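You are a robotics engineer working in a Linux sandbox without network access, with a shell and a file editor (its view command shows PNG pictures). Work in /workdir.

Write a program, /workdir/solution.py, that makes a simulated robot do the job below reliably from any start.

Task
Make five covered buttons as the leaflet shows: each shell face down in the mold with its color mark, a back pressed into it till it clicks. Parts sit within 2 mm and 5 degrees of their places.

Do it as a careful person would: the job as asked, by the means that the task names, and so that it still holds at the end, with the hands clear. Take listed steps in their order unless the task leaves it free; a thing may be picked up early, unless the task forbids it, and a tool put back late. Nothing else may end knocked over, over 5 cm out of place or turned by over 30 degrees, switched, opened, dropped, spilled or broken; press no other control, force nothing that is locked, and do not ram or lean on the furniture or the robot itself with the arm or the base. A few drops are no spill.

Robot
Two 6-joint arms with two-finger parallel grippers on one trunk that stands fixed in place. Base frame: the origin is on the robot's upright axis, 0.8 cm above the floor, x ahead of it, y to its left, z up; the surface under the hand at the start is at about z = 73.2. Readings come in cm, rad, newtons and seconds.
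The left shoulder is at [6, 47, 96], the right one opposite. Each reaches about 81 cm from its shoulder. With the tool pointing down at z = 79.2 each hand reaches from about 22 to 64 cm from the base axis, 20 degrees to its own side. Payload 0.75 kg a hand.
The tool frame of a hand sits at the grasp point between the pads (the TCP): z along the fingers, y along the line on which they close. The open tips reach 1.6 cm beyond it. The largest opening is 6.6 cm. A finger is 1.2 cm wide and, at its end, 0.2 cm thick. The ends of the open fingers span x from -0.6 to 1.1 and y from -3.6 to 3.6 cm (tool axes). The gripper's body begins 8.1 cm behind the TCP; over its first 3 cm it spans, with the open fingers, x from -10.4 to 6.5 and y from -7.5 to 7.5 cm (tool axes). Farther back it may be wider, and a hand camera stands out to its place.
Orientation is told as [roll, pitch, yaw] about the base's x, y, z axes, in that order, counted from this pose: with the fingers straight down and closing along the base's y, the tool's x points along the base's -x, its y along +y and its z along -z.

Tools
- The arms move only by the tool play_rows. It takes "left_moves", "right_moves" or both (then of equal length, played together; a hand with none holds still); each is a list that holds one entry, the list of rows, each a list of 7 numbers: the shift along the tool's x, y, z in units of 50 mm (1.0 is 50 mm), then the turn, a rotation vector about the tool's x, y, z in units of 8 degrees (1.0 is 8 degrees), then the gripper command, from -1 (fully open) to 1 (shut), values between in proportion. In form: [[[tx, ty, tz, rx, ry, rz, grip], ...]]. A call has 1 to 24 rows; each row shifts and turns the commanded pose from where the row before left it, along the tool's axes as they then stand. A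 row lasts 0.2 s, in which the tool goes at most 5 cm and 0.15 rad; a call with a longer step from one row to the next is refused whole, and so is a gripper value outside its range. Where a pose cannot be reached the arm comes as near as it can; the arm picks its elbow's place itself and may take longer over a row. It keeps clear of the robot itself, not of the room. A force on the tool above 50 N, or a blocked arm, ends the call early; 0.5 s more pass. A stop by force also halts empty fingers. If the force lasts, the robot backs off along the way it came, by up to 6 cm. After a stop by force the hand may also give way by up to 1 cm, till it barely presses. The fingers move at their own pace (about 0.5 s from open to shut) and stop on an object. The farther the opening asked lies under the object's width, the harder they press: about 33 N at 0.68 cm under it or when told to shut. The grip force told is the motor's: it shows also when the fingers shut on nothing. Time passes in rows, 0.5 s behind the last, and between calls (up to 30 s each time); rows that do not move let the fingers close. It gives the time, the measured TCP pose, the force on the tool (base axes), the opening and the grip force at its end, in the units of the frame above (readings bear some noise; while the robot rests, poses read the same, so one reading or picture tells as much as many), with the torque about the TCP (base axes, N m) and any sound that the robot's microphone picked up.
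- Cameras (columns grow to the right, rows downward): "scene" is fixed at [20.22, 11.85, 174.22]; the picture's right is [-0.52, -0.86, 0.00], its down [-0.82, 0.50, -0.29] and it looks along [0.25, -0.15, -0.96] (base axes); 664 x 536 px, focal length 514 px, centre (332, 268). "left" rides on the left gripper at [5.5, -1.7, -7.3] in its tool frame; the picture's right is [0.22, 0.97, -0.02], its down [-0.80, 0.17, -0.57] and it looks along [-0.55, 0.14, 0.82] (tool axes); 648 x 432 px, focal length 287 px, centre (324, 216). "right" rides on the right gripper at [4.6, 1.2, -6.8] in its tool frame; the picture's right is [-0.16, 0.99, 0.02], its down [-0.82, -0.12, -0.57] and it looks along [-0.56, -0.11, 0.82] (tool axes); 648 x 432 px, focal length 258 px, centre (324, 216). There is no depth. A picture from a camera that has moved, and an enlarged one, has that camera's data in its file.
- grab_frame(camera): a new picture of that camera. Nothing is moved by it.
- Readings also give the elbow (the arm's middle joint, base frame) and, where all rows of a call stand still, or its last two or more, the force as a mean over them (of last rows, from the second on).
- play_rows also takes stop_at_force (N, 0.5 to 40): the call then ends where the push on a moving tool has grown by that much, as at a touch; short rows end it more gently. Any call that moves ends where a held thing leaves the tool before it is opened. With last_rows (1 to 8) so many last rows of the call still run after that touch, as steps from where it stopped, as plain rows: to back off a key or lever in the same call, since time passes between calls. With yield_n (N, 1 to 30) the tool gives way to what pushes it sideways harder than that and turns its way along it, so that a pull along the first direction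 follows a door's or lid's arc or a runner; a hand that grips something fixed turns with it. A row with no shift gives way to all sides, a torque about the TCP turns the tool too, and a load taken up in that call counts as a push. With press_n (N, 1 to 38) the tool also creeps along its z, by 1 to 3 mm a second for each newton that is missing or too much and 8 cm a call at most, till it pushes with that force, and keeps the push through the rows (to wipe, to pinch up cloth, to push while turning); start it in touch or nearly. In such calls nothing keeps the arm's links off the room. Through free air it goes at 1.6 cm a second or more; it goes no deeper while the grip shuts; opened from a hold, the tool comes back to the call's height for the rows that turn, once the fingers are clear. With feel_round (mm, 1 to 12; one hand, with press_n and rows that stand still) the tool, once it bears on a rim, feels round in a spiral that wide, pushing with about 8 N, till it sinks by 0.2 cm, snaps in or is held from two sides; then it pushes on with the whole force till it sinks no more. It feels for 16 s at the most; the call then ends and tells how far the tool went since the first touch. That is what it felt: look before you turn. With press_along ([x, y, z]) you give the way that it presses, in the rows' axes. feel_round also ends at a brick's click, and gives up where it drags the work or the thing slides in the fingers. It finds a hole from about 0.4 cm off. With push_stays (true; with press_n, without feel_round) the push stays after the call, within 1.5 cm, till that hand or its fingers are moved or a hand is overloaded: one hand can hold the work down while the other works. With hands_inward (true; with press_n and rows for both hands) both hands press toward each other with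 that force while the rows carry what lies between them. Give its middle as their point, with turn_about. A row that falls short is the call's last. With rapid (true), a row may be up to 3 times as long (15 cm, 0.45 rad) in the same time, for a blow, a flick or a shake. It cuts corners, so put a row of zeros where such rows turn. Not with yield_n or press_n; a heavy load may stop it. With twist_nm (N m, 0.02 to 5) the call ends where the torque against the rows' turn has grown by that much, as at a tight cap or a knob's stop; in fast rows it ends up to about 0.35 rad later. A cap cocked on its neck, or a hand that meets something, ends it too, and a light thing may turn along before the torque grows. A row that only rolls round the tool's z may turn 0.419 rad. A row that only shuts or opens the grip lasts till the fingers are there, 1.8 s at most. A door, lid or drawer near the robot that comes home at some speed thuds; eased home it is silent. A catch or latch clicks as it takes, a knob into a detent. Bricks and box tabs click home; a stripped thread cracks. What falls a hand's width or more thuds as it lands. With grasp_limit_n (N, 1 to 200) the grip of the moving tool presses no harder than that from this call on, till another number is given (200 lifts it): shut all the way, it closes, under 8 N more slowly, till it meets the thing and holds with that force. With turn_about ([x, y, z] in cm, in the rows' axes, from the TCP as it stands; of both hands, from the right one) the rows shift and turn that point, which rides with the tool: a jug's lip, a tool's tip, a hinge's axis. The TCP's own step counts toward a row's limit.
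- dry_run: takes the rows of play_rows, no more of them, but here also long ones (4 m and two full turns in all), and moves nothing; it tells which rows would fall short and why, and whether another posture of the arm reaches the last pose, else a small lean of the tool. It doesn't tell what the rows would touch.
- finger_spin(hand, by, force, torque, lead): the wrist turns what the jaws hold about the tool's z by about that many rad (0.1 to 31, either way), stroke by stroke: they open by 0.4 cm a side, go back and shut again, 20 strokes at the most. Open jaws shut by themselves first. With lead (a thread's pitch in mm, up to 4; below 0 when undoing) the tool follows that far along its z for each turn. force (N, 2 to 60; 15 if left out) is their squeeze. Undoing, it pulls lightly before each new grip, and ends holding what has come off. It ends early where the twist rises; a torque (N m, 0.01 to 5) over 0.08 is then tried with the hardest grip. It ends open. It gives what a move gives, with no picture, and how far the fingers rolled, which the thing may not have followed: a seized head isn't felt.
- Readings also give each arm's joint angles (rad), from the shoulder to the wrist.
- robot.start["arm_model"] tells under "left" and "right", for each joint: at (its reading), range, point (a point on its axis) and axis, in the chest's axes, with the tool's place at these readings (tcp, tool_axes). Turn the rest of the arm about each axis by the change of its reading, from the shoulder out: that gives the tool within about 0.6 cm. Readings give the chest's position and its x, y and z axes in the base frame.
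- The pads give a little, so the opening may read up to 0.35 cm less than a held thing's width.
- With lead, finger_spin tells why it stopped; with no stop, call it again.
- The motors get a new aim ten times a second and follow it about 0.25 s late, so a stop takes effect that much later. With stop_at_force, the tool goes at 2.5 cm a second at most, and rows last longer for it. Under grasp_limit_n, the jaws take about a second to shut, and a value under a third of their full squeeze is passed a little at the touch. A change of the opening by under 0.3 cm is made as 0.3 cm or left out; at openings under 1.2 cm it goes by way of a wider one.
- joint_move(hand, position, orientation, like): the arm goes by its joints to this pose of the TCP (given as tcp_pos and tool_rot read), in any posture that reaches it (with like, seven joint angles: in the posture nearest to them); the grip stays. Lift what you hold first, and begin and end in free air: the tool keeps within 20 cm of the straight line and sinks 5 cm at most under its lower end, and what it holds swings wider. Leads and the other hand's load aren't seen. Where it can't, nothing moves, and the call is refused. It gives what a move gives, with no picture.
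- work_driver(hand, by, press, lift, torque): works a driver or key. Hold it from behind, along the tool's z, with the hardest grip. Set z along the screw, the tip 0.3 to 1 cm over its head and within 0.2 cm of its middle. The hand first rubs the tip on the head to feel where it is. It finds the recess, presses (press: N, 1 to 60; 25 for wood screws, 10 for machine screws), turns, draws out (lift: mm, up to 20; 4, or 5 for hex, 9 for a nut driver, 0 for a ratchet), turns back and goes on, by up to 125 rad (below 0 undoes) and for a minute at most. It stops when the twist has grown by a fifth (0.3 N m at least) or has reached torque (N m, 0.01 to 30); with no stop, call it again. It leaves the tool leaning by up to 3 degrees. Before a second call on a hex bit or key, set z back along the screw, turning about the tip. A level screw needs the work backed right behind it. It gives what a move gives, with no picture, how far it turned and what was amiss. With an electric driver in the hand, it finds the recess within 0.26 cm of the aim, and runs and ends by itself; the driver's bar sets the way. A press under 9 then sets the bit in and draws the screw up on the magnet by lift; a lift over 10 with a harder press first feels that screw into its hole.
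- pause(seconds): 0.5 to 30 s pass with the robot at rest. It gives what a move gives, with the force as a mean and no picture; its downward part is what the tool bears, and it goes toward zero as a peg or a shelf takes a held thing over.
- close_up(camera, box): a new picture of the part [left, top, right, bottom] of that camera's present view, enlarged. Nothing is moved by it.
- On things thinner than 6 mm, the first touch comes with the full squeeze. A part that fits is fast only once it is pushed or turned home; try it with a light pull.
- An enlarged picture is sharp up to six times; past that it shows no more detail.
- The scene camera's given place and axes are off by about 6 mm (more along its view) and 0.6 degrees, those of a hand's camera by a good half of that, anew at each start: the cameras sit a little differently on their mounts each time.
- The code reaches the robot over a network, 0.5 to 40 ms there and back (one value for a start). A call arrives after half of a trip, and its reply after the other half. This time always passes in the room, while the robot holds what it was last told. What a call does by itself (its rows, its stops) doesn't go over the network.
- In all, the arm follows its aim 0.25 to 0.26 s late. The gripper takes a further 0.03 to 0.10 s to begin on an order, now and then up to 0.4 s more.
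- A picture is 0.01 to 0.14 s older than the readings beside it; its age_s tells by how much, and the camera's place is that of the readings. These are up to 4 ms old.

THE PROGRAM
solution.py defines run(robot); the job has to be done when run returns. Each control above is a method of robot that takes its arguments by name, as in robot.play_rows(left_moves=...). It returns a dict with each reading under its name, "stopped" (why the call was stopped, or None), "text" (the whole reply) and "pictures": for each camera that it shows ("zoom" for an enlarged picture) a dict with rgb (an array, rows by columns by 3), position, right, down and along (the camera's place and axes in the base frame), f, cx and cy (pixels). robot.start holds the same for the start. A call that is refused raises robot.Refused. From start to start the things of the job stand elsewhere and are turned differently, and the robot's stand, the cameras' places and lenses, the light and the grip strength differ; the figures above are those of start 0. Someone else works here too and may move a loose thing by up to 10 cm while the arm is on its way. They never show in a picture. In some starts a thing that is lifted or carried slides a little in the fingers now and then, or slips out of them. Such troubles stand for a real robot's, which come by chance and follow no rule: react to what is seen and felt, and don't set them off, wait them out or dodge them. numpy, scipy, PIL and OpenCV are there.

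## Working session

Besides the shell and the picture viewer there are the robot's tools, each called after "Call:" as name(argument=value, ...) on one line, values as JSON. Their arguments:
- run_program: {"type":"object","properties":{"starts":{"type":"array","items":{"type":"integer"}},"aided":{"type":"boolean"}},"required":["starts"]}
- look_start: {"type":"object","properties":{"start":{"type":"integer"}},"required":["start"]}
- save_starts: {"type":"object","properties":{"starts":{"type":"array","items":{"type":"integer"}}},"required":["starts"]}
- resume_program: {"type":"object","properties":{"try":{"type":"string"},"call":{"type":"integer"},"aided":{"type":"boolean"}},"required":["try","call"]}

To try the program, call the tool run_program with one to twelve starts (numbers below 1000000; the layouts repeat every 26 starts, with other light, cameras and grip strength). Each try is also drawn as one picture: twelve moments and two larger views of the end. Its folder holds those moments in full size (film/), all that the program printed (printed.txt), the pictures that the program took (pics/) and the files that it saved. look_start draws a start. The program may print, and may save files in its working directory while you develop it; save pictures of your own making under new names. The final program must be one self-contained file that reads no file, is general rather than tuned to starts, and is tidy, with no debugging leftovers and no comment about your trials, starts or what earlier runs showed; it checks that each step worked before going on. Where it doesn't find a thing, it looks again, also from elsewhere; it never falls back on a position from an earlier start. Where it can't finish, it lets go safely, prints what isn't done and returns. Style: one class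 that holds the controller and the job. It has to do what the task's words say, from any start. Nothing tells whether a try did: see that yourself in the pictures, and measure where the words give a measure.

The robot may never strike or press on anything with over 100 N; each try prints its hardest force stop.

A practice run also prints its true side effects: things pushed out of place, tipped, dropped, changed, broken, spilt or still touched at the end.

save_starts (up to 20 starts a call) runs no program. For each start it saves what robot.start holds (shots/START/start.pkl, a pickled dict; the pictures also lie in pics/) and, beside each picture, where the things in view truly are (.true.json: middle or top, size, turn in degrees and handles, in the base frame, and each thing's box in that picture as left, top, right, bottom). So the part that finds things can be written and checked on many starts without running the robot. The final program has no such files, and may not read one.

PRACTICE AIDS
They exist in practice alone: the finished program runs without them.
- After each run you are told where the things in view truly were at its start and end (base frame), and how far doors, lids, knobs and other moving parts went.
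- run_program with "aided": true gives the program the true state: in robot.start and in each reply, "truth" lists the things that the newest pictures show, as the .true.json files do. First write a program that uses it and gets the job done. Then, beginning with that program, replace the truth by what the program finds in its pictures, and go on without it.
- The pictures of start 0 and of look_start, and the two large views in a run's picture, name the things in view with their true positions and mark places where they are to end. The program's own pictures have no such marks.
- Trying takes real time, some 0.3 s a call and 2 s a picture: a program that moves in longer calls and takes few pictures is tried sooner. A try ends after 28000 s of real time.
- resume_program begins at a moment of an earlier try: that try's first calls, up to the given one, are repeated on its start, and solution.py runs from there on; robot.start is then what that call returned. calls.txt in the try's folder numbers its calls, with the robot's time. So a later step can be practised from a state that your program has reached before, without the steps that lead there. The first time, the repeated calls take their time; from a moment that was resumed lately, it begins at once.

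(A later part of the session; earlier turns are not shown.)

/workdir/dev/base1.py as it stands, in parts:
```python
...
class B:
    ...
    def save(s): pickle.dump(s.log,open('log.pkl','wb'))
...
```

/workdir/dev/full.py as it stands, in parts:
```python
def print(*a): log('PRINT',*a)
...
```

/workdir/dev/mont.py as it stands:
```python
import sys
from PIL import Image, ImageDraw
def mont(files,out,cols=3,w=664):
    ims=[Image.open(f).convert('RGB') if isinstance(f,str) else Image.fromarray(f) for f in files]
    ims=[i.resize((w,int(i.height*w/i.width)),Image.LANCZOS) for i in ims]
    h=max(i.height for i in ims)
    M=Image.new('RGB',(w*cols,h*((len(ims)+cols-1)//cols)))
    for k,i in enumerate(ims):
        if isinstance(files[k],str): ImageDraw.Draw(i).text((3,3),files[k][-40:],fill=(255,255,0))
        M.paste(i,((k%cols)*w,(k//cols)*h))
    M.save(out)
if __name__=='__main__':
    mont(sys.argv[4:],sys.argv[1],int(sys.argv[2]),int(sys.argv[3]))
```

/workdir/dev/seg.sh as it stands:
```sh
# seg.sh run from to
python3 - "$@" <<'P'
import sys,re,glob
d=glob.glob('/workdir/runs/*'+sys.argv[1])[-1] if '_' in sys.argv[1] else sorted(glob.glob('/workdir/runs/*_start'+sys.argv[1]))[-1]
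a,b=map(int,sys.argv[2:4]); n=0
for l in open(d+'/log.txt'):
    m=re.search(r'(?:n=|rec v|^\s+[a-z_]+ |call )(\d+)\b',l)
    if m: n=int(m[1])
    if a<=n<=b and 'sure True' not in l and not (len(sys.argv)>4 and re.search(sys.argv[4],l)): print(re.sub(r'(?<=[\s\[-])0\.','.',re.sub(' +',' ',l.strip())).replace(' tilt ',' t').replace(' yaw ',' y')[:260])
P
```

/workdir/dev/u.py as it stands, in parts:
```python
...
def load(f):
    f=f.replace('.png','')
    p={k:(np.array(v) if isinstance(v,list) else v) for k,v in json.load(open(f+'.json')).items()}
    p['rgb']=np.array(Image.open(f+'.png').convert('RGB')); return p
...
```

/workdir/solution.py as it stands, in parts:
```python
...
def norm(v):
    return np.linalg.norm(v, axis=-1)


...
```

Call:
run_program(starts=[105,117])

```text
start 105: the program ran to its end; ended at 436 s after 440 calls; force stops 0; side effects: none; picture: runs/023_start105/film.png
truly, at the start (base frame, cm): mold block middle [48.9, -3.1, 75.6], turned -100.0 degrees; button shell middle [59.6, 23.8, 76.3], turned -100.0 degrees; button shell middle [49.4, 17.3, 76.3], turned -100.0 degrees; button shell middle [67.2, 17.4, 76.3], turned -100.0 degrees; button shell middle [50.8, 25.3, 76.3], turned -100.0 degrees; button shell middle [58.2, 15.7, 76.3], turned -100.0 degrees; small button back middle [37.3, -33.4, 75.7], turned 42.0 degrees; medium button back middle [40.7, -35.6, 75.7], turned 55.0 degrees; large button back middle [56.0, -38.1, 75.7], turned 73.0 degrees; medium button back middle [40.1, -21.4, 75.7], turned 86.0 degrees; small button back middle [39.5, -25.3, 75.7], turned 129.0 degrees; shell board middle [58.9, 22.0, 74.9], turned -100.0 degrees; backs board middle [49.3, -30.1, 74.6], turned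 -99.0 degrees
truly, at the end (base frame, cm): mold block middle [49.0, -3.1, 75.6], turned -100.0 degrees; button shell middle [51.7, 7.8, 76.9], turned -111.0 degrees; button shell middle [50.8, 2.8, 76.9], turned -108.0 degrees; button shell middle [49.8, -3.3, 76.9], turned -131.0 degrees; button shell middle [48.6, -9.5, 76.9], turned -37.0 degrees; button shell middle [47.7, -14.4, 76.9], turned -164.0 degrees; small button back middle [47.7, -14.4, 77.7], turned 79.0 degrees; medium button back middle [48.6, -9.5, 77.7], turned 80.0 degrees; large button back middle [49.8, -3.3, 77.7], turned 80.0 degrees; medium button back middle [50.8, 2.8, 77.7], turned 74.0 degrees; small button back middle [51.7, 7.8, 77.7], turned -99.0 degrees; backs board middle [49.3, -30.1, 74.6], turned -99.0 degrees; shell board middle [58.9, 22.0, 74.9], turned -100.0 degrees; folded yellow t-shirt middle [62.4, 50.9, 77.2], turned -99.0 degrees; folded yellow t-shirt middle [63.5, 51.1, 75.1], turned -101.0 degrees
Trying again: a medium back is not where it was
All five buttons are made.

start 117: the program ran to its end; ended at 596 s after 557 calls; force stops 0; side effects: none; picture: runs/023_start117/film.png
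truly, at the start (base frame, cm): mold block middle [48.3, 1.0, 75.3], turned -82.0 degrees; button shell middle [50.1, 29.9, 76.0], turned -82.0 degrees; button shell middle [43.2, 20.6, 76.0], turned -82.0 degrees; button shell middle [58.5, 26.1, 76.0], turned -82.0 degrees; button shell middle [42.1, 28.7, 76.0], turned -82.0 degrees; button shell middle [51.3, 21.7, 76.0], turned -82.0 degrees; small button back middle [49.1, -33.1, 75.5], turned 48.0 degrees; medium button back middle [59.0, -33.6, 75.5], turned 43.0 degrees; large button back middle [64.9, -20.5, 75.5], turned -97.0 degrees; medium button back middle [42.6, -19.4, 74.5], turned 117.0 degrees; small button back middle [71.4, -24.2, 74.5], turned -172.0 degrees; shell board middle [50.0, 28.0, 74.7], turned -82.0 degrees; backs board middle [57.5, -24.5, 74.4], turned -82.0 degrees
truly, at the end (base frame, cm): mold block middle [48.3, 1.0, 75.3], turned -82.0 degrees; button shell middle [47.4, 12.3, 76.7], turned -119.0 degrees; button shell middle [48.1, 7.3, 76.7], turned -78.0 degrees; button shell middle [49.0, 1.1, 76.7], turned -103.0 degrees; button shell middle [49.9, -5.2, 76.7], turned 4.0 degrees; button shell middle [50.6, -10.2, 76.7], turned -27.0 degrees; small button back middle [50.6, -10.2, 77.5], turned 98.0 degrees; medium button back middle [49.9, -5.2, 77.5], turned 99.0 degrees; large button back middle [49.0, 1.1, 77.5], turned -82.0 degrees; medium button back middle [48.1, 7.3, 77.5], turned 102.0 degrees; small button back middle [47.4, 12.3, 77.5], turned -84.0 degrees; shell board middle [50.0, 28.0, 74.7], turned -82.0 degrees; folded yellow t-shirt middle [44.4, 56.5, 77.0], turned -81.0 degrees; folded yellow t-shirt middle [45.4, 57.0, 74.9], turned -83.0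 degrees; backs board middle [57.5, -24.5, 74.4], turned -82.0 degrees
Trying again: a large back is not where it was
Trying again: the mold does not show clearly
All five buttons are made.
```

```bash
cd /workdir && sh dev/seg.sh 29 269 352 'fit_block|spot_block' | cut -c1-170; echo; sh dev/seg.sh 29 466 500 'fit_block|spot_block' | cut -c1-170
```

```text
rec v269 medium shell 1 ([45.57 3.75 3.32] y26.9 t.2 .90) true [44.99 4.05] d3.8 y-104 t0
SEATED medium shell mold6.2 [ .01 . -.09] y-.0 t.0
complete n=269 t=333 cpu=113 mold-6.2 shell
take n=269 t=333 cpu=113 medium shell mold-6.2
route 269 medium shell mold-6.2 -> plan(left 2.5 w3.8 pitch20 skew0 z-.33 rest=False)
rec v273 medium shell 1 ([42.91 25.6 2.76] y40.9 t.8 .89) true [42.34 25.99] d3.8 y-90 t0
settle 277 2 [ .03 -.02 -.04] Fz 3.30
settle 279 2 [-. .11 .03] Fz 2.90
grip 280 3.72 33.30
seat_shell n=280 t=344 cpu=113 left mold-6.2
rec v286 medium shell 1 ([45.67 -8.79 6.53] y-72.3 t.9 .78) true [45.16 -8.48] d3.8 y-176 t1
held [.11 .05 .04] [ 1.01 .12 -. ]
settle 289 1 [.02 .03 .05] Fz 4.20
settle 290 1 [-.02 .14 .01] Fz 3.50
grip 291 4.99 .10
rec v295 medium shell 1 ([46.01 -8.47 3.3 ] y-77.1 t1.3 .36) true [45.5 -8.12] d3.8 y-180 t14
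rec v295 medium shell 49 ([45.91 -8.51 3.51] y-75.5 t14.2 .85) true [45.5 -8.12] d3.8 y-180 t14
SEATED medium shell mold-6.2 [.36 .26 .17] y-73.9 t14.2
take n=296 t=355 cpu=114 medium shell mold-6.2
route 296 medium shell mold-6.2 -> plan(right 4.2 w3.8 pitch15 skew0 z-.17 rest=False)
rec v300 medium shell 1 ([45.87 -8.55 3.52] y-75.4 t14.8 .79) true [45.5 -8.12] d3.8 y-180 t14
settle 303 1 [-.08 -.03 -.12] Fz 3.70
settle 305 2 [ .09 -.02 .01] Fz 1.90
grip 306 3.70 33.30
seat_shell n=306 t=368 cpu=115 right mold-6.2
rec v312 medium shell 1 ([45.57 -8.91 6.46] y-37.3 t2.7 .76) true [45.04 -8.56] d3.8 y-169 t3
held [-.1 .13 -.11] [-.41 2.57 .01]
settle 316 2 [-.04 -.02 -.09] Fz 3.10
settle 317 1 [-.12 -.03 . ] Fz 3.70
grip 318 4.97 .00
rec v322 medium shell 1 ([45.42 -8.73 3.5 ] y-56.6 t7.8 .65) true [44.87 -8.34] d3.8 y-187 t10
SEATED medium shell mold-6.2 [-.16 .23 .14] y-75.6 t7.8
take n=323 t=379 cpu=116 medium shell mold-6.2
route 323 medium shell mold-6.2 -> plan(left 4.2 w3.8 pitch30 skew0 z-.25 rest=False)
rec v329 medium shell 1 ([45.48 -8.69 3.47] y-55.7 t9.2 .82) true [44.87 -8.34] d3.8 y-187 t10
settle 332 1 [ .07 .08 -.14] Fz 2.30
settle 338 6 [-.03 .01 -.04] Fz -4.50
grip 339 3.63 33.10
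seat_shell n=339 t=396 cpu=117 left mold-6.2
rec v343 medium shell 1 ([46.2 -9.33 6.54] y-79.9 t2.7 .26)
rec v343 medium shell 9 ([45.73 -9.33 6.68] y-59.3 t14.4 .50) true [45.2 -8.89] d3.8 y167 t16
held [-.01 -. -.05] [. . .]
settle 347 2 [-.02 -.07 -.11] Fz 1.50
press 348 [-.07 .12 .24] [-2.1, 2.4, 5.4]
settle 348 1 [-.07 .12 .01] Fz 5.40
grip 349 5.04 .00

rec v466 medium back 1 ([45.41 -9.09 3.32] y-90.8 t.2 .77) true [44.92 -8.75] d3.2 y-91 t0
SEATED medium back mold-6.2 [-.05 -.08 .04] y-90.4 t.0
complete n=466 t=526 cpu=131 mold0.0 shell
take n=466 t=526 cpu=131 large shell mold0.0
route 466 large shell mold0.0 -> plan(left 1.5 w4.8 pitch10 skew0 z-.42 rest=False)
rec v471 large shell 1 ([58.05 21.16 2.75] y18.9 t.3 .91) true [57.48 21.47] d4.8 y-90 t0
settle 474 1 [ .06 -.05 .16] Fz 3.20
settle 476 2 [-.02 -.08 .03] Fz 2.50
grip 477 4.71 32.90
seat_shell n=477 t=538 cpu=131 left mold0.0
rec v483 large shell 1 ([45.78 -2.52 6.65] y12.6 t1.2 .84) true [45.27 -2.24] d4.8 y-124 t1
held [ .04 -.06 -. ] [ .48 .72 -. ]
settle 488 3 [ .06 -.09 .1 ] Fz 1.90
settle 490 2 [-.08 .12 . ] Fz 2.90
grip 491 5.98 .10
rec v495 large shell 1 ([45.17 -3.01 3.5 ] y-16.1 t6.9 .77) true [44.6 -2.75] d4.8 y-126 t9
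SEATED large shell mold0.0 [-.34 -.28 .1 ] y-15.7 t6.9
take n=496 t=550 cpu=132 large shell mold0.0
route 496 large shell mold0.0 -> plan(left 4.5 w4.8 pitch10 skew0 z-.42 rest=False)
```

```bash
cd /workdir && sh dev/seg.sh 0 71 105 'spot_block' | cut -c1-170; echo; sh dev/seg.sh 0 320 372 'fit_block|spot_block' | cut -c1-170; grep -h '!! call' runs/022_start59/log.txt runs/022_start68/log.txt | grep -v snap | cut -c1-600
```

```text
rec v71 small shell 1 ([45.54 3.59 3.33] y-13.9 t.4 .85) true [45.72 3.82] d2.9 y-110 t0
SEATED small shell mold11.2 [-.05 .02 .05] y-15.6 t.0
complete n=71 t=80 cpu=14 mold-11.2 shell
take n=71 t=80 cpu=14 small shell mold-11.2
route 71 small shell mold-11.2 -> plan(left 4.3 w2.9 pitch40 skew0 z-.18 rest=False)
rec v76 small shell 1 ([50.74 12.3 2.67] y5.3 t.8 .66) true [50.86 12.54] d2.9 y-90 t0
settle 78 0 [-.06 -.1 -.03] Fz 3.30
settle 81 3 [-.01 -.05 -.04] Fz 3.90
grip 82 2.79 32.50
seat_shell n=82 t=91 cpu=15 left mold-11.2
fit_block 86 (v86) .25 -> ([45.6 -7.62 2.89] y.0 t.0 .86)
fit_block 87 (v86 v87) .08 -> ([45.6 -7.61 2.89] y.0 t.0 .87)
fit_block 87 (v87) .08 -> ([45.6 -7.61 2.9 ] y.0 t.0 .87)
rec v88 small shell 1 ([ 45.88 -18.8 6.27] y96.2 t.3 .40) true [ 45.96 -18.49] d2.9 y-6 t0
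rec v88 small shell 9 ([ 45.67 -18.5 6.37] y89.5 t1.7 .46) true [ 45.96 -18.49] d2.9 y-6 t0
held [-.26 -.17 -.13] [ .35 -1.98 .01]
settle 91 1 [-.04 .05 -.09] Fz 3.80
press 92 [-.02 -.11 .63] [-3.1, 3.7, 6.1]
press 93 [ . -.14 .62] [-13.6, 18.5, 9.6]
press 94 [ .01 -.15 .63] [-13.4, 17.5, 11.3]
press 95 [ .02 -.11 .45] [-8.4, 11.4, 11.8]
settle 95 4 [ .02 -.11 .15] Fz 11.80
grip 96 4.10 .00
rec v100 small shell 1 ([ 45.39 -18.77 3.76] y120.8 t3.1 .36) true [ 45.79 -18.76] d2.9 y-8 t13
rec v100 small shell 49 ([ 45.62 -18.89 3.43] y114.5 t13.6 .81) true [ 45.79 -18.76] d2.9 y-8 t13
fit_block 101 (v101) .25 -> ([45.59 -7.64 2.9 ] y.1 t.0 .69)
SEATED small shell mold-11.2 [ .02 -.09 .14] y88.0 t13.6
take n=101 t=105 cpu=17 small shell mold-11.2
route 101 small shell mold-11.2 -> plan(right 4.3 w2.9 pitch15 skew0 z-.37 rest=False)

rec v320 medium shell 1 ([ 45.63 -13.86 3.29] y111.5 t.5 .82) true [ 45.73 -13.59] d3.8 y-20 t0
SEATED medium shell mold-6.2 [ .02 -.06 .01] y89.7 t.0
complete n=320 t=355 cpu=90 mold6.2 back
take n=320 t=355 cpu=90 medium back mold6.2
route 320 medium back mold6.2 -> plan(right 9.4 w0.5 pitch15 skew0 z0.35 rest=True)
rec v326 medium back 1 ([ 53.99 -39.1 1.32] y87.1 t.2 .72) true [ 54.01 -38.82] d3.2 y-93 t0
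settle 333 5 [-.04 -.04 -.03] Fz -4.80
settle 343 10 [-.09 . -.25] Fz -2.70
grip 344 2.40 .10
PRINT Trying again: the fingers missed a medium back
take n=345 t=386 cpu=93 medium back mold6.2
route 345 medium back mold6.2 -> plan(right 10.9 w0.5 pitch20 skew14 z0.39 rest=True)
rec v348 medium back 1 ([ 54.16 -39.09 1.27] y87.0 t.3 .80) true [ 54.23 -38.77] d3.2 y-93 t0
settle 351 1 [.08 .06 .05] Fz 2.60
settle 361 10 [-.01 -. -.22] Fz 2.70
grip 362 2.40 .20
PRINT Trying again: the fingers missed a medium back
take n=363 t=404 cpu=96 medium back mold6.2
route 363 medium back mold6.2 -> plan(right 11.0 w0.5 pitch20 skew14 z0.39 rest=True)
rec v366 medium back 1 ([ 54. -39.14 1.28] y86.7 t.2 .79) true [ 54.01 -38.82] d3.2 y-94 t0
settle 372 4 [ .06 -.06 -.13] Fz -5.40
  !! call 431 None ['right hand out of reach, approached as far as the arm can: row 2 (row 2: joint 6 at its end (1 is at the shoulder); short by 0.2 cm and 0.122 rad)']
  !! call 335 None ["right hand out of reach, approached as far as the arm can: row 1 (row 1: the arm would meet the robot's body; short by 0.3 cm and 0.0 rad)"]
```

```bash
cd /workdir && sed -n 288,293p runs/022_start29/calls.txt | cut -c1-250; cat > dev/peek.py <<'E'
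def run(robot):
    import numpy as np
    from PIL import Image
    s=robot.start
    cam=min(("left","right"),key=lambda n:s[n+"_tcp_pos"][2])
    r=robot.grab_frame(camera=cam)
    p=np.array(r[cam+"_tcp_pos"])
    print(p, r[cam+"_gripper_width"], r[cam+"_contact_force"])
    for t in r["truth"]:
        if t["name"]=="mold block" or np.linalg.norm(np.array(t["centre"])-p)<4.5: print({k:v for k,v in t.items() if k in("name","centre","yaw","tilt")})
    robot.close_up(camera=cam,box=[200,100,500,300])
E
cp dev/peek.py solution.py
```

```text
288 350.1 s grab_frame
289 350.9 s play_rows
290 351.6 s play_rows
291 353.5 s play_rows
292 354.4 s play_rows
293 355.4 s play_rows
```

Call:
resume_program(try="022_start29", call=290, aided=true)

```text
start 29: the program crashed; ended at 352 s after 1 calls; force stops 0; side effects: cb block is still touched; cb shell yellow is still touched; picture: runs/024_start29/film.png
truly, at the start (base frame, cm): mold block middle [44.3, 3.9, 74.6], turned -82.0 degrees; button shell middle [46.4, 32.6, 75.3], turned -82.0 degrees; button shell middle [39.7, 24.2, 75.3], turned -82.0 degrees; button shell middle [54.3, 29.1, 75.3], turned -82.0 degrees; button shell middle [38.7, 31.6, 75.3], turned -82.0 degrees; button shell middle [47.4, 25.2, 75.3], turned -82.0 degrees; small button back middle [66.2, -17.0, 74.7], turned -67.0 degrees; medium button back middle [49.9, -30.1, 74.7], turned 116.0 degrees; large button back middle [62.2, -25.6, 74.7], turned -38.0 degrees; medium button back middle [41.9, -31.8, 74.5], turned 123.0 degrees; small button back middle [55.9, -28.7, 74.7], turned 131.0 degrees; shell board middle [46.3, 30.9, 73.9], turned -82.0 degrees; backs board middle [53.9, -21.8, 73.6], turned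 -89.0 degrees; button leaflet middle [77.0, 11.2, 85.9], turned -82.0 degrees
truly, at the end (base frame, cm): mold block middle [44.3, 3.9, 74.6], turned -82.0 degrees; button shell middle [43.6, 15.2, 75.9], turned -103.0 degrees; button shell middle [44.2, 10.2, 75.9], turned -96.0 degrees; button shell middle [54.3, 29.1, 75.3], turned -82.0 degrees; button shell middle [45.9, -2.1, 76.0], turned -168.0 degrees; button shell middle [46.5, -7.2, 75.9], turned 150.0 degrees; small button back middle [43.6, 15.2, 76.7], turned -82.0 degrees; medium button back middle [49.9, -30.1, 74.7], turned 116.0 degrees; large button back middle [62.2, -25.6, 74.7], turned -38.0 degrees; medium button back middle [41.9, -31.9, 74.5], turned 123.0 degrees; small button back middle [46.5, -7.2, 76.7], turned -83.0 degrees; backs board middle [53.9, -21.8, 73.6], turned -89.0 degrees; button leaflet middle [77.0, 11.2, 85.9], turned -82.0 degrees; shell board middle [46.3, 30.9, 73.9], turned -82.0 degrees
Traceback (most recent call last):
  File "solution.py", line 7, in run
    p=np.array(r[cam+"_tcp_pos"])
               ~^^^^^^^^^^^^^^^^
KeyError: 'left_tcp_pos'
```

Call:
resume_program(try="022_start29", call=291, aided=true)

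```text
start 29: the program crashed; ended at 354 s after 1 calls; force stops 0; side effects: cb block is still touched; picture: runs/025_start29/film.png
truly, at the start (base frame, cm): mold block middle [44.3, 3.9, 74.6], turned -82.0 degrees; button shell middle [46.4, 32.6, 75.3], turned -82.0 degrees; button shell middle [39.7, 24.2, 75.3], turned -82.0 degrees; button shell middle [54.3, 29.1, 75.3], turned -82.0 degrees; button shell middle [38.7, 31.6, 75.3], turned -82.0 degrees; button shell middle [47.4, 25.2, 75.3], turned -82.0 degrees; small button back middle [66.2, -17.0, 74.7], turned -67.0 degrees; medium button back middle [49.9, -30.1, 74.7], turned 116.0 degrees; large button back middle [62.2, -25.6, 74.7], turned -38.0 degrees; medium button back middle [41.9, -31.8, 74.5], turned 123.0 degrees; small button back middle [55.9, -28.7, 74.7], turned 131.0 degrees; shell board middle [46.3, 30.9, 73.9], turned -82.0 degrees; backs board middle [53.9, -21.8, 73.6], turned -89.0 degrees; button leaflet middle [77.0, 11.2, 85.9], turned -82.0 degrees
truly, at the end (base frame, cm): mold block middle [44.3, 3.9, 74.6], turned -83.0 degrees; button shell middle [43.6, 15.2, 75.9], turned -103.0 degrees; button shell middle [44.2, 10.2, 75.9], turned -96.0 degrees; button shell middle [54.3, 29.1, 75.3], turned -82.0 degrees; button shell middle [46.3, -1.8, 76.1], turned -172.0 degrees; button shell middle [46.5, -7.2, 75.9], turned 150.0 degrees; small button back middle [43.6, 15.2, 76.7], turned -82.0 degrees; medium button back middle [49.9, -30.1, 74.7], turned 116.0 degrees; large button back middle [62.2, -25.6, 74.7], turned -38.0 degrees; medium button back middle [41.9, -31.9, 74.5], turned 123.0 degrees; small button back middle [46.5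, -7.2, 76.7], turned -83.0 degrees; backs board middle [53.9, -21.8, 73.6], turned -89.0 degrees; button leaflet middle [77.0, 11.2, 85.9], turned -82.0 degrees; shell board middle [46.3, 30.9, 73.9], turned -82.0 degrees
Traceback (most recent call last):
  File "solution.py", line 7, in run
    p=np.array(r[cam+"_tcp_pos"])
               ~^^^^^^^^^^^^^^^^
KeyError: 'left_tcp_pos'
```

```bash
cd /workdir && cat > dev/peek.py <<'E'
def run(robot):
    import numpy as np
    s=robot.start
    cam=min(("left","right"),key=lambda n:s[n+"_tcp_pos"][2])
    def peek(s):
        r=robot.close_up(camera=cam,box=[230,130,470,290])
        p=np.array(s[cam+"_tcp_pos"])
        print(p, s[cam+"_gripper_width"], s[cam+"_gripper_force"], s[cam+"_contact_force"],[(t["centre"],t["yaw"],t["tilt"]) for t in r["truth"] if t["name"]=="mold block" or np.linalg.norm(np.array(t["centre"])-p)<4.5])
    peek(s)
    w=s[cam+"_gripper_width"]
    peek(robot.play_rows(**{cam+"_moves":[[[0]*6+[1]]*2]},grasp_limit_n=3))
    for d in (0.4,0.8,1.2):
        peek(robot.play_rows(**{cam+"_moves":[[[0]*6+[1-2*(w+d)/6.6]]]}))
E
cp dev/peek.py solution.py
```

```text
(no output)
```

Call:
resume_program(try="022_start29", call=290, aided=true)

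```text
start 29: the program ran to its end; ended at 357 s after 9 calls; force stops 0; side effects: the hand isn't clear of cb shell yellow; picture: runs/026_start29/film.png
truly, at the start (base frame, cm): mold block middle [44.3, 3.9, 74.6], turned -82.0 degrees; button shell middle [46.4, 32.6, 75.3], turned -82.0 degrees; button shell middle [39.7, 24.2, 75.3], turned -82.0 degrees; button shell middle [54.3, 29.1, 75.3], turned -82.0 degrees; button shell middle [38.7, 31.6, 75.3], turned -82.0 degrees; button shell middle [47.4, 25.2, 75.3], turned -82.0 degrees; small button back middle [66.2, -17.0, 74.7], turned -67.0 degrees; medium button back middle [49.9, -30.1, 74.7], turned 116.0 degrees; large button back middle [62.2, -25.6, 74.7], turned -38.0 degrees; medium button back middle [41.9, -31.8, 74.5], turned 123.0 degrees; small button back middle [55.9, -28.7, 74.7], turned 131.0 degrees; shell board middle [46.3, 30.9, 73.9], turned -82.0 degrees; backs board middle [53.9, -21.8, 73.6], turned -89.0 degrees; button leaflet middle [77.0, 11.2, 85.9], turned -82.0 degrees
truly, at the end (base frame, cm): mold block middle [44.3, 3.9, 74.6], turned -83.0 degrees; button shell middle [43.6, 15.2, 75.9], turned -103.0 degrees; button shell middle [44.2, 10.2, 75.9], turned -96.0 degrees; button shell middle [54.3, 29.1, 75.3], turned -82.0 degrees; button shell middle [45.9, -2.2, 75.9], turned 178.0 degrees; button shell middle [46.5, -7.2, 75.9], turned 150.0 degrees; small button back middle [43.6, 15.2, 76.7], turned -82.0 degrees; medium button back middle [49.9, -30.1, 74.7], turned 116.0 degrees; large button back middle [62.2, -25.6, 74.7], turned -38.0 degrees; medium button back middle [41.9, -31.9, 74.5], turned 123.0 degrees; small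 button back middle [46.5, -7.2, 76.7], turned -83.0 degrees; backs board middle [53.9, -21.8, 73.6], turned -89.0 degrees; button leaflet middle [77.0, 11.2, 85.9], turned -82.0 degrees; shell board middle [46.3, 30.9, 73.9], turned -82.0 degrees
[45.91 -2.04 78.07] 3.72 32.4 [-5.6, 6.5, 4.0] [([44.3, 3.9, 74.6], -82.0, 0), ([45.9, -2.1, 76.0], -168.0, 1)]
[45.95 -2.05 78.07] 3.76 5.5 [-10.6, 12.7, 4.1] [([44.3, 3.9, 74.6], -82.0, 0), ([45.9, -2.1, 76.0], -168.0, 1)]
[46.05 -2.   78.08] 4.07 0.0 [-2.7, 2.6, 0.8] [([44.3, 3.9, 74.6], -83.0, 0), ([46.3, -1.6, 76.6], 175.0, 36)]
[46.16 -1.96 78.11] 4.58 0.1 [-1.6, 2.6, 0.5] [([44.3, 3.9, 74.6], -83.0, 0), ([45.9, -2.2, 75.9], 178.0, 0)]
[46.11 -2.   78.11] 4.86 0.0 [-3.4, 3.3, -0.9] [([44.3, 3.9, 74.6], -83.0, 0), ([45.9, -2.2, 75.9], 178.0, 0)]
```

```bash
cd /workdir && ls runs/026_start29/pics | grep png; python3 -c "
from PIL import Image; import glob
f=sorted(glob.glob('runs/026_start29/pics/*zoom*.png')); ims=[Image.open(x) for x in f]; ims=[ims[i] for i in (0,2,3,4)]
w,h=ims[0].size; m=Image.new('RGB',(2*w,2*h))
for i,im in enumerate(ims): m.paste(im,(i%2*w,i//2*h))
m.save('/tmp/m.png')"
```

```text
330_zoom.png
332_zoom.png
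334_zoom.png
336_zoom.png
338_zoom.png
```

View /tmp/m.png

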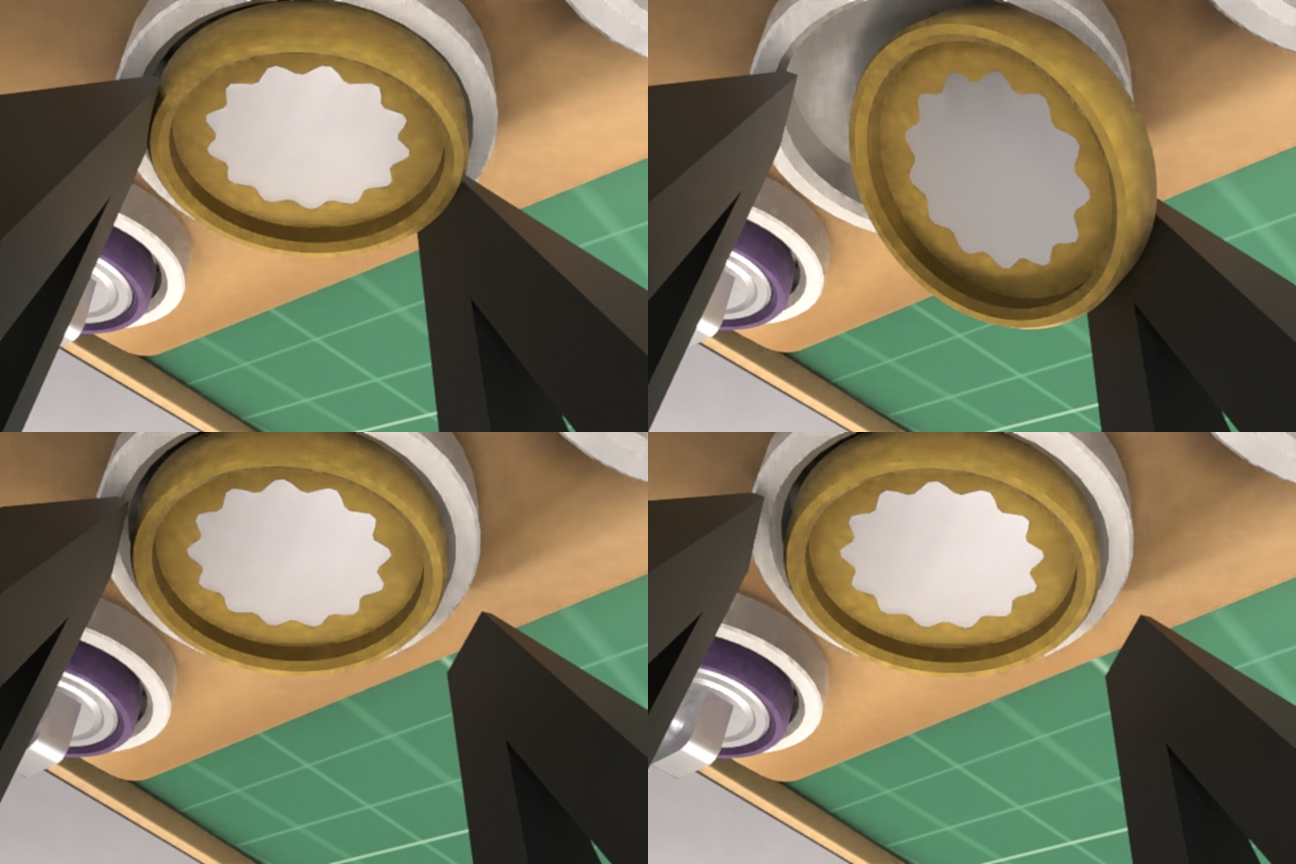

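```bash
cd /workdir && cat > /tmp/a.py <<'E'
import pickle,glob,numpy as np
np.set_printoptions(precision=1,suppress=True,linewidth=170)
R=[]
for f in sorted(glob.glob('runs/022_*/steps.pkl')):
    for n,a,st in pickle.load(open(f,'rb')):
        for i in range(1,len(st)):
            q0,a0=st[i-1][:2]; q1,a1=st[i][:2]
            R.append(np.stack([a0-q0,a1-a0,q1-q0,a1-q1]))
R=np.array(R)*1e3; print(len(R))
for j in range(6):
    x=R[:,0,j]+R[:,1,j]; y=R[:,2,j]
    print('joint',j,'lead after pct',np.percentile(R[:,3,j],[2,10,30,50,70,90,98]),'|dq| when no cmd',np.percentile(np.abs(y[np.abs(R[:,1,j])<1e-6]),[50,90,99]) if (np.abs(R[:,1,j])<1e-6).any() else '')
    if j in(1,3,4):
        d=R[:,1,j]
        for lo,hi in zip([-60,-30,-15,-8,-4,-2,0.01,2,4,8,15,30],[-30,-15,-8,-4,-2,-.01,2,4,8,15,30,60]):
            m=(d>lo)&(d<=hi)
            if m.sum()>3: print('   cmd',lo,hi,m.sum(),'dq',np.percentile(y[m],[10,50,90]),'dq-cmd',np.percentile((y-d)[m],[10,50,90]),'lead after',np.percentile(R[m,3,j],[10,50,90]))
E
python3 /tmp/a.py
```

```text
819
joint 0 lead after pct [-5.2 -3.1 -0.9  0.6  1.7  3.7  5.2] |dq| when no cmd [0.4 1.4 3.3]
joint 1 lead after pct [-41.5 -33.8 -23.    0.2   4.6   9.   12.5] |dq| when no cmd [1.  3.8 6.2]
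   cmd -60 -30 6 dq [-3.9  0.7 12.4] dq-cmd [27.3 32.3 52.3] lead after [-35.8 -22.4 -18. ]
   cmd -30 -15 89 dq [-1.5  0.5  2.1] dq-cmd [17.5 22.2 27.6] lead after [-26.2 -22.5 -20.3]
   cmd -15 -8 14 dq [-9.3 -0.5  1.3] dq-cmd [ 3.2 11.7 14.2] lead after [-45.6 -25.8 -20.6]
   cmd -8 -4 79 dq [-5.5 -0.9  0.5] dq-cmd [-0.3  4.2  5.9] lead after [-41.  -32.7 -27.6]
   cmd -4 -2 89 dq [-2.5 -0.3  1.1] dq-cmd [0.9 2.4 4.5] lead after [-38.4 -29.6 -24.2]
   cmd -2 -0.01 25 dq [-3.2 -0.5  1. ] dq-cmd [-1.5  1.2  2.9] lead after [-36.4 -25.1 -22. ]
   cmd 0.01 2 21 dq [-0.   2.4  4.5] dq-cmd [-1.5  0.9  3.6] lead after [ 0.7  6.2 10.7]
   cmd 2 4 82 dq [0.4 3.  7.4] dq-cmd [-2.3  0.2  4.4] lead after [ 1.8  5.5 10.4]
   cmd 4 8 100 dq [ 2.   5.8 10.2] dq-cmd [-3.6  0.   4.3] lead after [ 1.8  6.6 10.7]
   cmd 8 15 79 dq [ 5.4  9.6 14.4] dq-cmd [-4.8 -0.8  2.8] lead after [-0.1  5.9 11.2]
   cmd 15 30 66 dq [ 8.5 16.4 23.3] dq-cmd [-10.6  -2.4   2.9] lead after [-3.1  4.9 12.1]
   cmd 30 60 58 dq [ 1.5  8.5 23.1] dq-cmd [-43.8 -33.7 -17.4] lead after [-4.   2.1  5.6]
joint 2 lead after pct [-20.5  -6.    2.5   7.3  14.   26.9  42.7] |dq| when no cmd [ 1.7  7.3 18.8]
joint 3 lead after pct [-24.5 -16.6  -9.2  -4.4   0.4   6.1  14.5] |dq| when no cmd 
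   cmd -30 -15 18 dq [-21.4 -12.5  -5.6] dq-cmd [-2.4  4.1 12.3] lead after [-26.4 -16.6  -6.4]
   cmd -15 -8 47 dq [-17.1  -7.5  -1.9] dq-cmd [-5.1  3.7 10.4] lead after [-23.6 -15.7  -4.2]
   cmd -8 -4 106 dq [-11.5  -4.3   0.3] dq-cmd [-5.9  1.6  6.8] lead after [-19.   -8.3   1.5]
   cmd -4 -2 86 dq [-7.1 -2.3  1.3] dq-cmd [-4.5  0.6  4.3] lead after [-14.   -6.6   2.2]
   cmd -2 -0.01 189 dq [-3.8 -0.2  1.9] dq-cmd [-3.2  0.5  2.7] lead after [-13.1  -4.5   3.8]
   cmd 0.01 2 142 dq [-2.9  0.1  4.4] dq-cmd [-3.7 -0.5  3.4] lead after [-10.9  -1.5   5.7]
   cmd 2 4 102 dq [-1.5  1.3  8.3] dq-cmd [-4.6 -1.4  5.3] lead after [-12.3  -1.8   9.7]
   cmd 4 8 75 dq [-0.6  3.9 12.3] dq-cmd [-6.3 -2.   6.4] lead after [-13.3  -1.   12.8]
   cmd 8 15 34 dq [ 2.3  6.4 12.9] dq-cmd [-8.7 -5.   3.6] lead after [-8.4  4.4 14.8]
   cmd 15 30 12 dq [ 8.1 16.5 27.2] dq-cmd [-12.6  -3.7   7.2] lead after [-13.3   3.3  14.9]
   cmd 30 60 5 dq [24.7 34.8 43.4] dq-cmd [-12.3  -1.5   3. ] lead after [-22.7 -19.4  12.1]
joint 4 lead after pct [-25.3 -16.7 -10.4  -6.5  -3.2   2.6  13.5] |dq| when no cmd 
   cmd -30 -15 44 dq [-23.8 -16.4  -8.5] dq-cmd [-4.5  1.3  8.5] lead after [-11.7  -5.1   1.2]
   cmd -15 -8 93 dq [-20.6 -10.   -2. ] dq-cmd [-7.9  1.4  8.9] lead after [-15.3  -8.2  -0.1]
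   cmd -8 -4 141 dq [-11.5  -3.7   0.5] dq-cmd [-5.8  1.3  6.2] lead after [-15.3  -8.1   0.1]
   cmd -4 -2 120 dq [-9.3 -2.5  3.9] dq-cmd [-7.1  0.7  6.8] lead after [-20.1  -7.2   1. ]
   cmd -2 -0.01 130 dq [-8.7 -1.   2.8] dq-cmd [-7.5 -0.2  3.8] lead after [-17.   -7.8   1.5]
   cmd 0.01 2 99 dq [-5.4  0.   6. ] dq-cmd [-6.7 -0.7  5.1] lead after [-16.8  -6.    2.5]
   cmd 2 4 92 dq [-4.3  1.   9. ] dq-cmd [-7.3 -1.9  5.3] lead after [-14.1  -4.1   4.9]
   cmd 4 8 74 dq [-1.6  3.  10.2] dq-cmd [-7.3 -3.1  4.1] lead after [-14.6  -5.3   3.9]
   cmd 8 15 20 dq [-7.6  1.7 11.1] dq-cmd [-17.2  -7.9   2.7] lead after [-13.7  -6.2   5. ]
joint 5 lead after pct [-13.2  -6.5  -1.    1.8   4.8  10.7  21.8] |dq| when no cmd [ 1.8  7.  12.4]
```

```bash
cd /workdir && cat > /tmp/a.py <<'E'
import pickle,glob,numpy as np
np.set_printoptions(precision=1,suppress=True,linewidth=170)
for f,ns in (('0',(333,351)),('29',(332,))):
    for n,a,st in pickle.load(open(f'runs/022_start{f}/steps.pkl','rb')):
        if n in ns:
            J=st[0][3]; print(n,a,st[0][2]*10,J[2], st[0][0])
            for s in st: print('  dq',(s[0]-st[0][0])*1e3,'lead',(s[1]-s[0])*1e3,'miss mm',10*(st[0][2]-J@(s[0]-st[0][0])))
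E
python3 /tmp/a.py
```

```text
333 (0.1, 0.08) [-0.4 -0.4  9.7] [  0.  -60.1 -30.    5.   -0.1   0. ] [ 0.3  1.2  0.5  0.4  1.4 -1.5]
  dq [0. 0. 0. 0. 0. 0.] lead [ -0.2 -55.1  51.1  -3.3 -31.3 -12.7] miss mm [-0.4 -0.4  9.7]
  dq [ -1.1  12.6  18.2   7.8 -23.   -4.9] lead [  0.8   3.4  33.   -8.9 -21.9  -7.9] miss mm [ 1.7 -1.1 22.3]
  dq [  0.2  23.5 -20.4  -0.1  -7.6   3.8] lead [ -0.4 -33.9  71.5  -2.1 -42.9 -16.5] miss mm [-2.4 -0.6 17.6]
  dq [ -2.7   5.6  33.2  10.9 -47.3  -9.9] lead [  2.4  23.1  17.9 -11.7   0.3  -2.8] miss mm [-1.3 -0.8 22.4]
  dq [ -3.   16.2   6.1   9.  -17.   -5.8] lead [  2.7 -33.6  45.   -9.2 -24.7  -6.9] miss mm [ 0.5 -0.3 20.8]
  dq [ -2.8  17.4   3.7   8.9 -15.9  -5.2] lead [  2.6 -36.6  47.4  -7.1 -29.3  -7.5] miss mm [ 0.4 -0.4 20.8]
  dq [ -1.5  12.8  -2.9   7.1 -16.4  -0.6] lead [  1.2 -33.8  54.1  -3.6 -31.7 -12.1] miss mm [-2.2 -1.  16.1]
  dq [ -3.6  10.1  26.5  16.4 -39.5  -8.4] lead [  3.3   9.9  24.6 -13.1  -7.6  -4.3] miss mm [-0.4 -1.4 22.8]
  dq [ -1.8  24.3  -5.9   7.8 -12.6  -3.1] lead [  1.6 -38.   57.   -6.5 -31.6  -9.6] miss mm [ 0.2 -0.8 22.1]
  dq [ -2.1  21.7  -0.4   9.  -16.   -2.7] lead [  1.8 -39.1  51.5  -7.7 -28.5 -10. ] miss mm [ 0.3 -0.9 22.1]
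  dq [ -1.3  21.9  -2.1   6.8 -15.7  -1. ] lead [  1.1 -43.   53.2  -5.8 -29.4 -11.7] miss mm [ 0.  -0.9 21.8]
351 (0.1, 0.08) [ 0.8  0.6 10.5] [  0.  -60.3 -31.    6.4  -1.4   0. ] [ 0.2  1.1  0.8  0.5  1.2 -1.3]
  dq [0. 0. 0. 0. 0. 0.] lead [ -0.8  -6.1  15.3  -7.2 -15.3 -10.6] miss mm [ 0.8  0.6 10.5]
  dq [  0.1  20.5   2.1  -1.2 -19.5  -7.5] lead [-0.9 -3.4 13.2 -7.  -6.2 -3. ] miss mm [ 1.3  1.3 23.3]
  dq [  1.1  24.9 -21.   -7.6   1.9   5.5] lead [ -1.9 -26.4  36.3  -0.5 -24.2 -16.1] miss mm [ 0.3  1.3 19.5]
  dq [  1.3  26.   -9.1  -3.5 -11.3  -1.2] lead [-2.2  3.9 24.5 -4.4 -8.7 -9.3] miss mm [ 1.   0.8 23.4]
  dq [  0.9  26.5 -10.6  -3.4  -8.   -8.5] lead [ -1.8 -23.   25.9  -6.8  -7.6  -2.1] miss mm [ 1.4  0.9 23.3]
  dq [  0.4  24.8  -7.1  -2.5  -7.  -10.9] lead [ -1.3 -24.6  22.5  -9.3  -5.5   0.4] miss mm [ 2.2  1.1 23.3]
  dq [  0.5  26.3 -11.3  -3.8   0.7  -9.2] lead [ -1.3 -29.2  26.6  -8.7 -13.3  -1.3] miss mm [ 3.   1.1 23.2]
  dq [  0.4  25.3 -11.6  -6.3   0.3  -3.1] lead [ -1.2 -31.   26.9  -6.3 -16.2  -7.4] miss mm [ 2.7  1.6 22.6]
  dq [  0.7  27.8 -28.1  -8.9  13.1   1.1] lead [ -1.6 -35.3  43.4  -1.7 -31.8 -11.6] miss mm [ 1.2  1.5 19.3]
  dq [ -0.1  32.2 -20.7  -2.5  -3.3  -0.8] lead [ -0.7   1.1  36.   -6.5 -17.   -9.8] miss mm [ 0.5  1.2 23.6]
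  dq [ -0.4  33.6 -24.9  -2.6   5.3  -1.6] lead [ -0.5 -24.   40.2  -7.2 -19.1  -8.9] miss mm [ 1.4  1.2 23.3]
332 (0.1, 0.08) [0.8 0.8 8.6] [  0.  -63.6 -35.2   0.7  -7.   -0. ] [ 0.9  1.   0.9  0.1  0.9 -0.1]
  dq [0. 0. 0. 0. 0. 0.] lead [  3.5  -1.8  18.7   3.4 -12.5   5.2] miss mm [0.8 0.8 8.6]
  dq [  0.6  11.2   7.5   3.1 -15.9   6.2] lead [ 2.8  4.  11.1  5.8 -8.8 -1. ] miss mm [ 2.1  0.2 17.2]
  dq [  0.9  15.2  10.6   9.5 -29.7   4.4] lead [ 2.6  0.7  8.1  0.8 -1.5  0.8] miss mm [ 2.4  1.8 19.8]
  dq [  1.1  16.1  11.    7.9 -25.2   7.7] lead [  2.4 -23.5   7.7  -2.   -4.2  -2.5] miss mm [ 3.   0.7 20.8]
  dq [  0.8  16.3  10.7   2.1 -27.2   4.5] lead [  2.7 -28.2   8.   -0.   -4.2   0.7] miss mm [ 1.8  0.4 20.8]
  dq [  0.8  11.8  12.5  -0.2 -28.7   6. ] lead [  2.6 -28.1   6.1   4.2  -2.9  -0.8] miss mm [ 1.1  0.7 18.5]
  dq [  0.6  11.3  10.8   5.9 -27.2   5.7] lead [  2.8 -29.2   7.9   1.6  -5.2  -0.5] miss mm [ 1.7  1.5 17.6]
```

```bash
cd /workdir && cat > /tmp/a.py <<'E'
import pickle,glob,numpy as np
np.set_printoptions(precision=1,suppress=True,linewidth=170)
P=[5,25,50,75,95]
A=[]
for f in sorted(glob.glob('runs/022_*/steps.pkl')):
    R=[]
    for n,a,st in pickle.load(open(f,'rb')):
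        J=st[0][3]
        for i in range(1,len(st)):
            q0,a0=st[i-1][:2]; q1,a1=st[i][:2]
            w=J[2]/J[2,1]
            R.append([w@(q1-q0),w@(a1-q1),(a1-q1)[1],w@(a1-a0),w@(a0-q0),J[2,1]/1e3,q0[2]/1e3,*(J[:2]@((q1-q0)-(a1-a0)+np.eye(6)[1]*((a1-a0)[1]-w@(q1-q0)))/100)])
    R=np.array(R)*1e3; A.append(R)
    up=(R[:,0]<-1.5)&(R[:,4]<5); dn=R[:,0]>2
    print(f[9:16],'up',up.sum(),np.percentile(R[up,1],P),np.percentile(R[up,2],P),'down',np.percentile(R[dn,1],P),np.percentile(R[dn,2],P))
R=np.vstack(A)
x=R[:,4]+R[:,3]
for lo in range(-44,30,4):
    m=(x>lo)&(x<=lo+4)&(abs(R[:,3])>.5)
    if m.sum()>2: print(lo,m.sum(),np.percentile(R[m,0],P))
for lo in (0.2,.6,.9,1.2,1.5,1.8):
    m=(R[:,6]>lo)&(R[:,6]<lo+.35); print('elbow',lo,m.sum(),np.percentile(np.hypot(R[m,7],R[m,8]),P) if m.any() else '')
E
python3 /tmp/a.py
```

```text
start0/ up 21 [-29.3 -27.1 -23.3 -19.   -6.8] [-51.9 -41.3 -33.8 -26.2 -23. ] down [ 0.5  4.1  7.2 10.9 20.2] [-12.3   0.8   3.2   5.7   8.2]
start29 up 7 [-27.8 -25.6 -21.6 -17.4 -15.6] [-35.4 -28.4 -24.4 -21.8 -19.6] down [ 3.8  6.9  9.2 10.7 13. ] [-0.6  3.6  6.1  8.8 12.9]
start3/ up 4 [-24.8 -22.4 -21.4 -21.3 -21.3] [-23.9 -23.6 -22.9 -22.4 -22.3] down [ 3.3  5.9  8.2 11.1 14.5] [ 0.6  4.5  8.1 10.  13.5]
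start59 up 26 [-45.4 -33.9 -27.1 -18.8 -11.8] [-40.5 -36.2 -31.6 -25.9 -20.4] down [-11.2   4.1   6.4   9.7  15.4] [-10.4  -1.1   3.2   6.5  10.5]
start68 up 10 [-44.9 -41.8 -30.  -24.8 -19.4] [-36.9 -36.  -34.8 -27.4 -22.5] down [-7.1  2.9  6.2 10.3 12.8] [-3.3  2.   5.3  8.4 10.7]
start8/ up 11 [-29.7 -29.2 -27.  -26.3 -21.1] [-42.6 -40.6 -37.1 -35.4 -27.6] down [-6.6  4.5  7.3  9.4 14.3] [-13.3  -2.2   1.4   3.7   8.3]
-44 8 [-8.3 -1.9 -0.2  0.   1.1]
-40 9 [-8.4 -4.  -1.5 -0.1  0. ]
-36 22 [-6.8 -4.3 -1.6 -0.   0.8]
-32 36 [-4.9 -2.7 -1.3 -0.   0.5]
-28 45 [-5.1 -1.7 -0.6  0.   1.4]
-24 52 [-4.5 -1.3 -0.2  0.   0.9]
-20 52 [-3.9 -0.8 -0.3  0.2  1.7]
-16 43 [-6.1 -0.4  0.   0.9  2.2]
-12 25 [-2.7 -0.9 -0.1  1.2  3.6]
-8 10 [-5.9 -2.2 -0.8  0.3  5.5]
-4 9 [-1.  -0.6 -0.2  0.3  6. ]
0 11 [-0.7 -0.1  0.9  2.3  5.5]
4 49 [-0.1  1.1  2.5  3.2  6.3]
8 71 [0.  1.6 3.2 5.1 7.3]
12 106 [ 0.   3.2  5.8  7.9 12.3]
16 67 [ 3.9  6.5  8.5 11.4 14.8]
20 59 [ 6.3  9.3 12.  14.3 18.1]
24 17 [ 9.6 14.8 16.5 20.5 21.3]
28 18 [10.6 16.6 18.3 20.3 23.3]
elbow 0.2 15 [0.1 0.3 0.7 1.1 1.8]
elbow 0.6 292 [0.2 0.4 0.7 1.1 1.7]
elbow 0.9 226 [0.1 0.5 0.8 1.1 1.8]
elbow 1.2 229 [0.2 0.6 0.9 1.2 1.9]
elbow 1.5 90 [0.2 0.4 0.8 1.3 2.1]
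elbow 1.8 54 [0.2 0.6 0.8 1.3 2.3]
```

```bash
cd /workdir/dev && cat v1.py; python3 v1.py ../runs/022_start0 76,88 2 && cp /tmp/m.png /tmp/m1.png && python3 v1.py ../runs/022_start29 548,549 2 && python3 -c "
from PIL import Image
a,b=Image.open('/tmp/m1.png'),Image.open('/tmp/m.png'); m=Image.new('RGB',(a.width,a.height*2)); m.paste(a); m.paste(b,(0,a.height)); m.save('/tmp/m.png')"; cat lib.py
```

```text
from lib import *
d=sys.argv[1]; D,V=load_run(d); ims=[]
for n in map(int,sys.argv[2].split(',')):
    v=masked(V[n]); im=v.rgb.copy(); txt=str(n)
    if getattr(v,'rec',None):
        r=max(v.rec,key=lambda r:r[6][1]); p=Off(r[7]).make_part(r[0],r[1]); im=draw(v,p.shape,r[6][0]); txt+=f' {r[1]} {r[0]} {r[6][1]:.2f}'
    cv2.putText(im,txt,(5,30),0,1,(255,255,0),2); ims.append(im)
cols=int(sys.argv[3]) if len(sys.argv)>3 else 3
w=1500//cols if cols>2 else 648
ims=[cv2.resize(i,(w,w*2//3),interpolation=cv2.INTER_AREA) for i in ims]
while len(ims)%cols: ims.append(0*ims[0])
Image.fromarray(np.vstack([np.hstack(ims[i:i+cols]) for i in range(0,len(ims),cols)])).save('/tmp/m.png')
import sys, glob, pickle, json, os
sys.path.insert(0,'/workdir/dev')
from mont import mont
from PIL import Image
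_src=''.join(open(f).read() for f in sorted(glob.glob('/workdir/src/*.py')))+open('/workdir/dev/tail.py').read()
_n=__name__; __name__='lib'
open('/tmp/libsrc.py','w').write(_src)
exec(compile(_src,'/tmp/libsrc.py','exec'))
def load_run(d):
    D=pickle.load(open(d+'/views.pkl','rb')); V={}
    files=sorted(f for f in glob.glob(d+'/pics/*.png') if not os.path.basename(f).startswith('000'))
    files.sort(key=lambda f:int(os.path.basename(f).split('_')[0]))
    assert len(files)>=len(D['views']),(len(files),len(D['views']))
    for (n,v),f in zip(sorted(D['views'].items()),files):
        V[n]=Record(**v,file=f,n=n)
    return D,V
def pic(v):
    v.rgb=np.array(Image.open(v.file).convert('RGB'))
    v.hidden=None; v.slopes=None; v.fields={}
    return v
class Off(ButtonMaker):
    def __init__(s,scale=1.): s.random=np.random.default_rng(0); s.scale=scale
    def width(s,arm): return arm.width
def masked(v):
    pic(v)
    if v.arm!='scene': Off().mask_fingers(v,v)
    return v
def draw(v,shape,T,im=None,txt=''):
    im=v.rgb.copy() if im is None else im
    for p in Off.outline(v,shape,T)[1]: cv2.circle(im,tuple(np.round(p*16).astype(int).tolist()),20,(255,0,0),-1,cv2.LINE_AA,4)
    if txt: cv2.putText(im,txt,(5,30),0,1,(255,255,0),2)
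    return im
```

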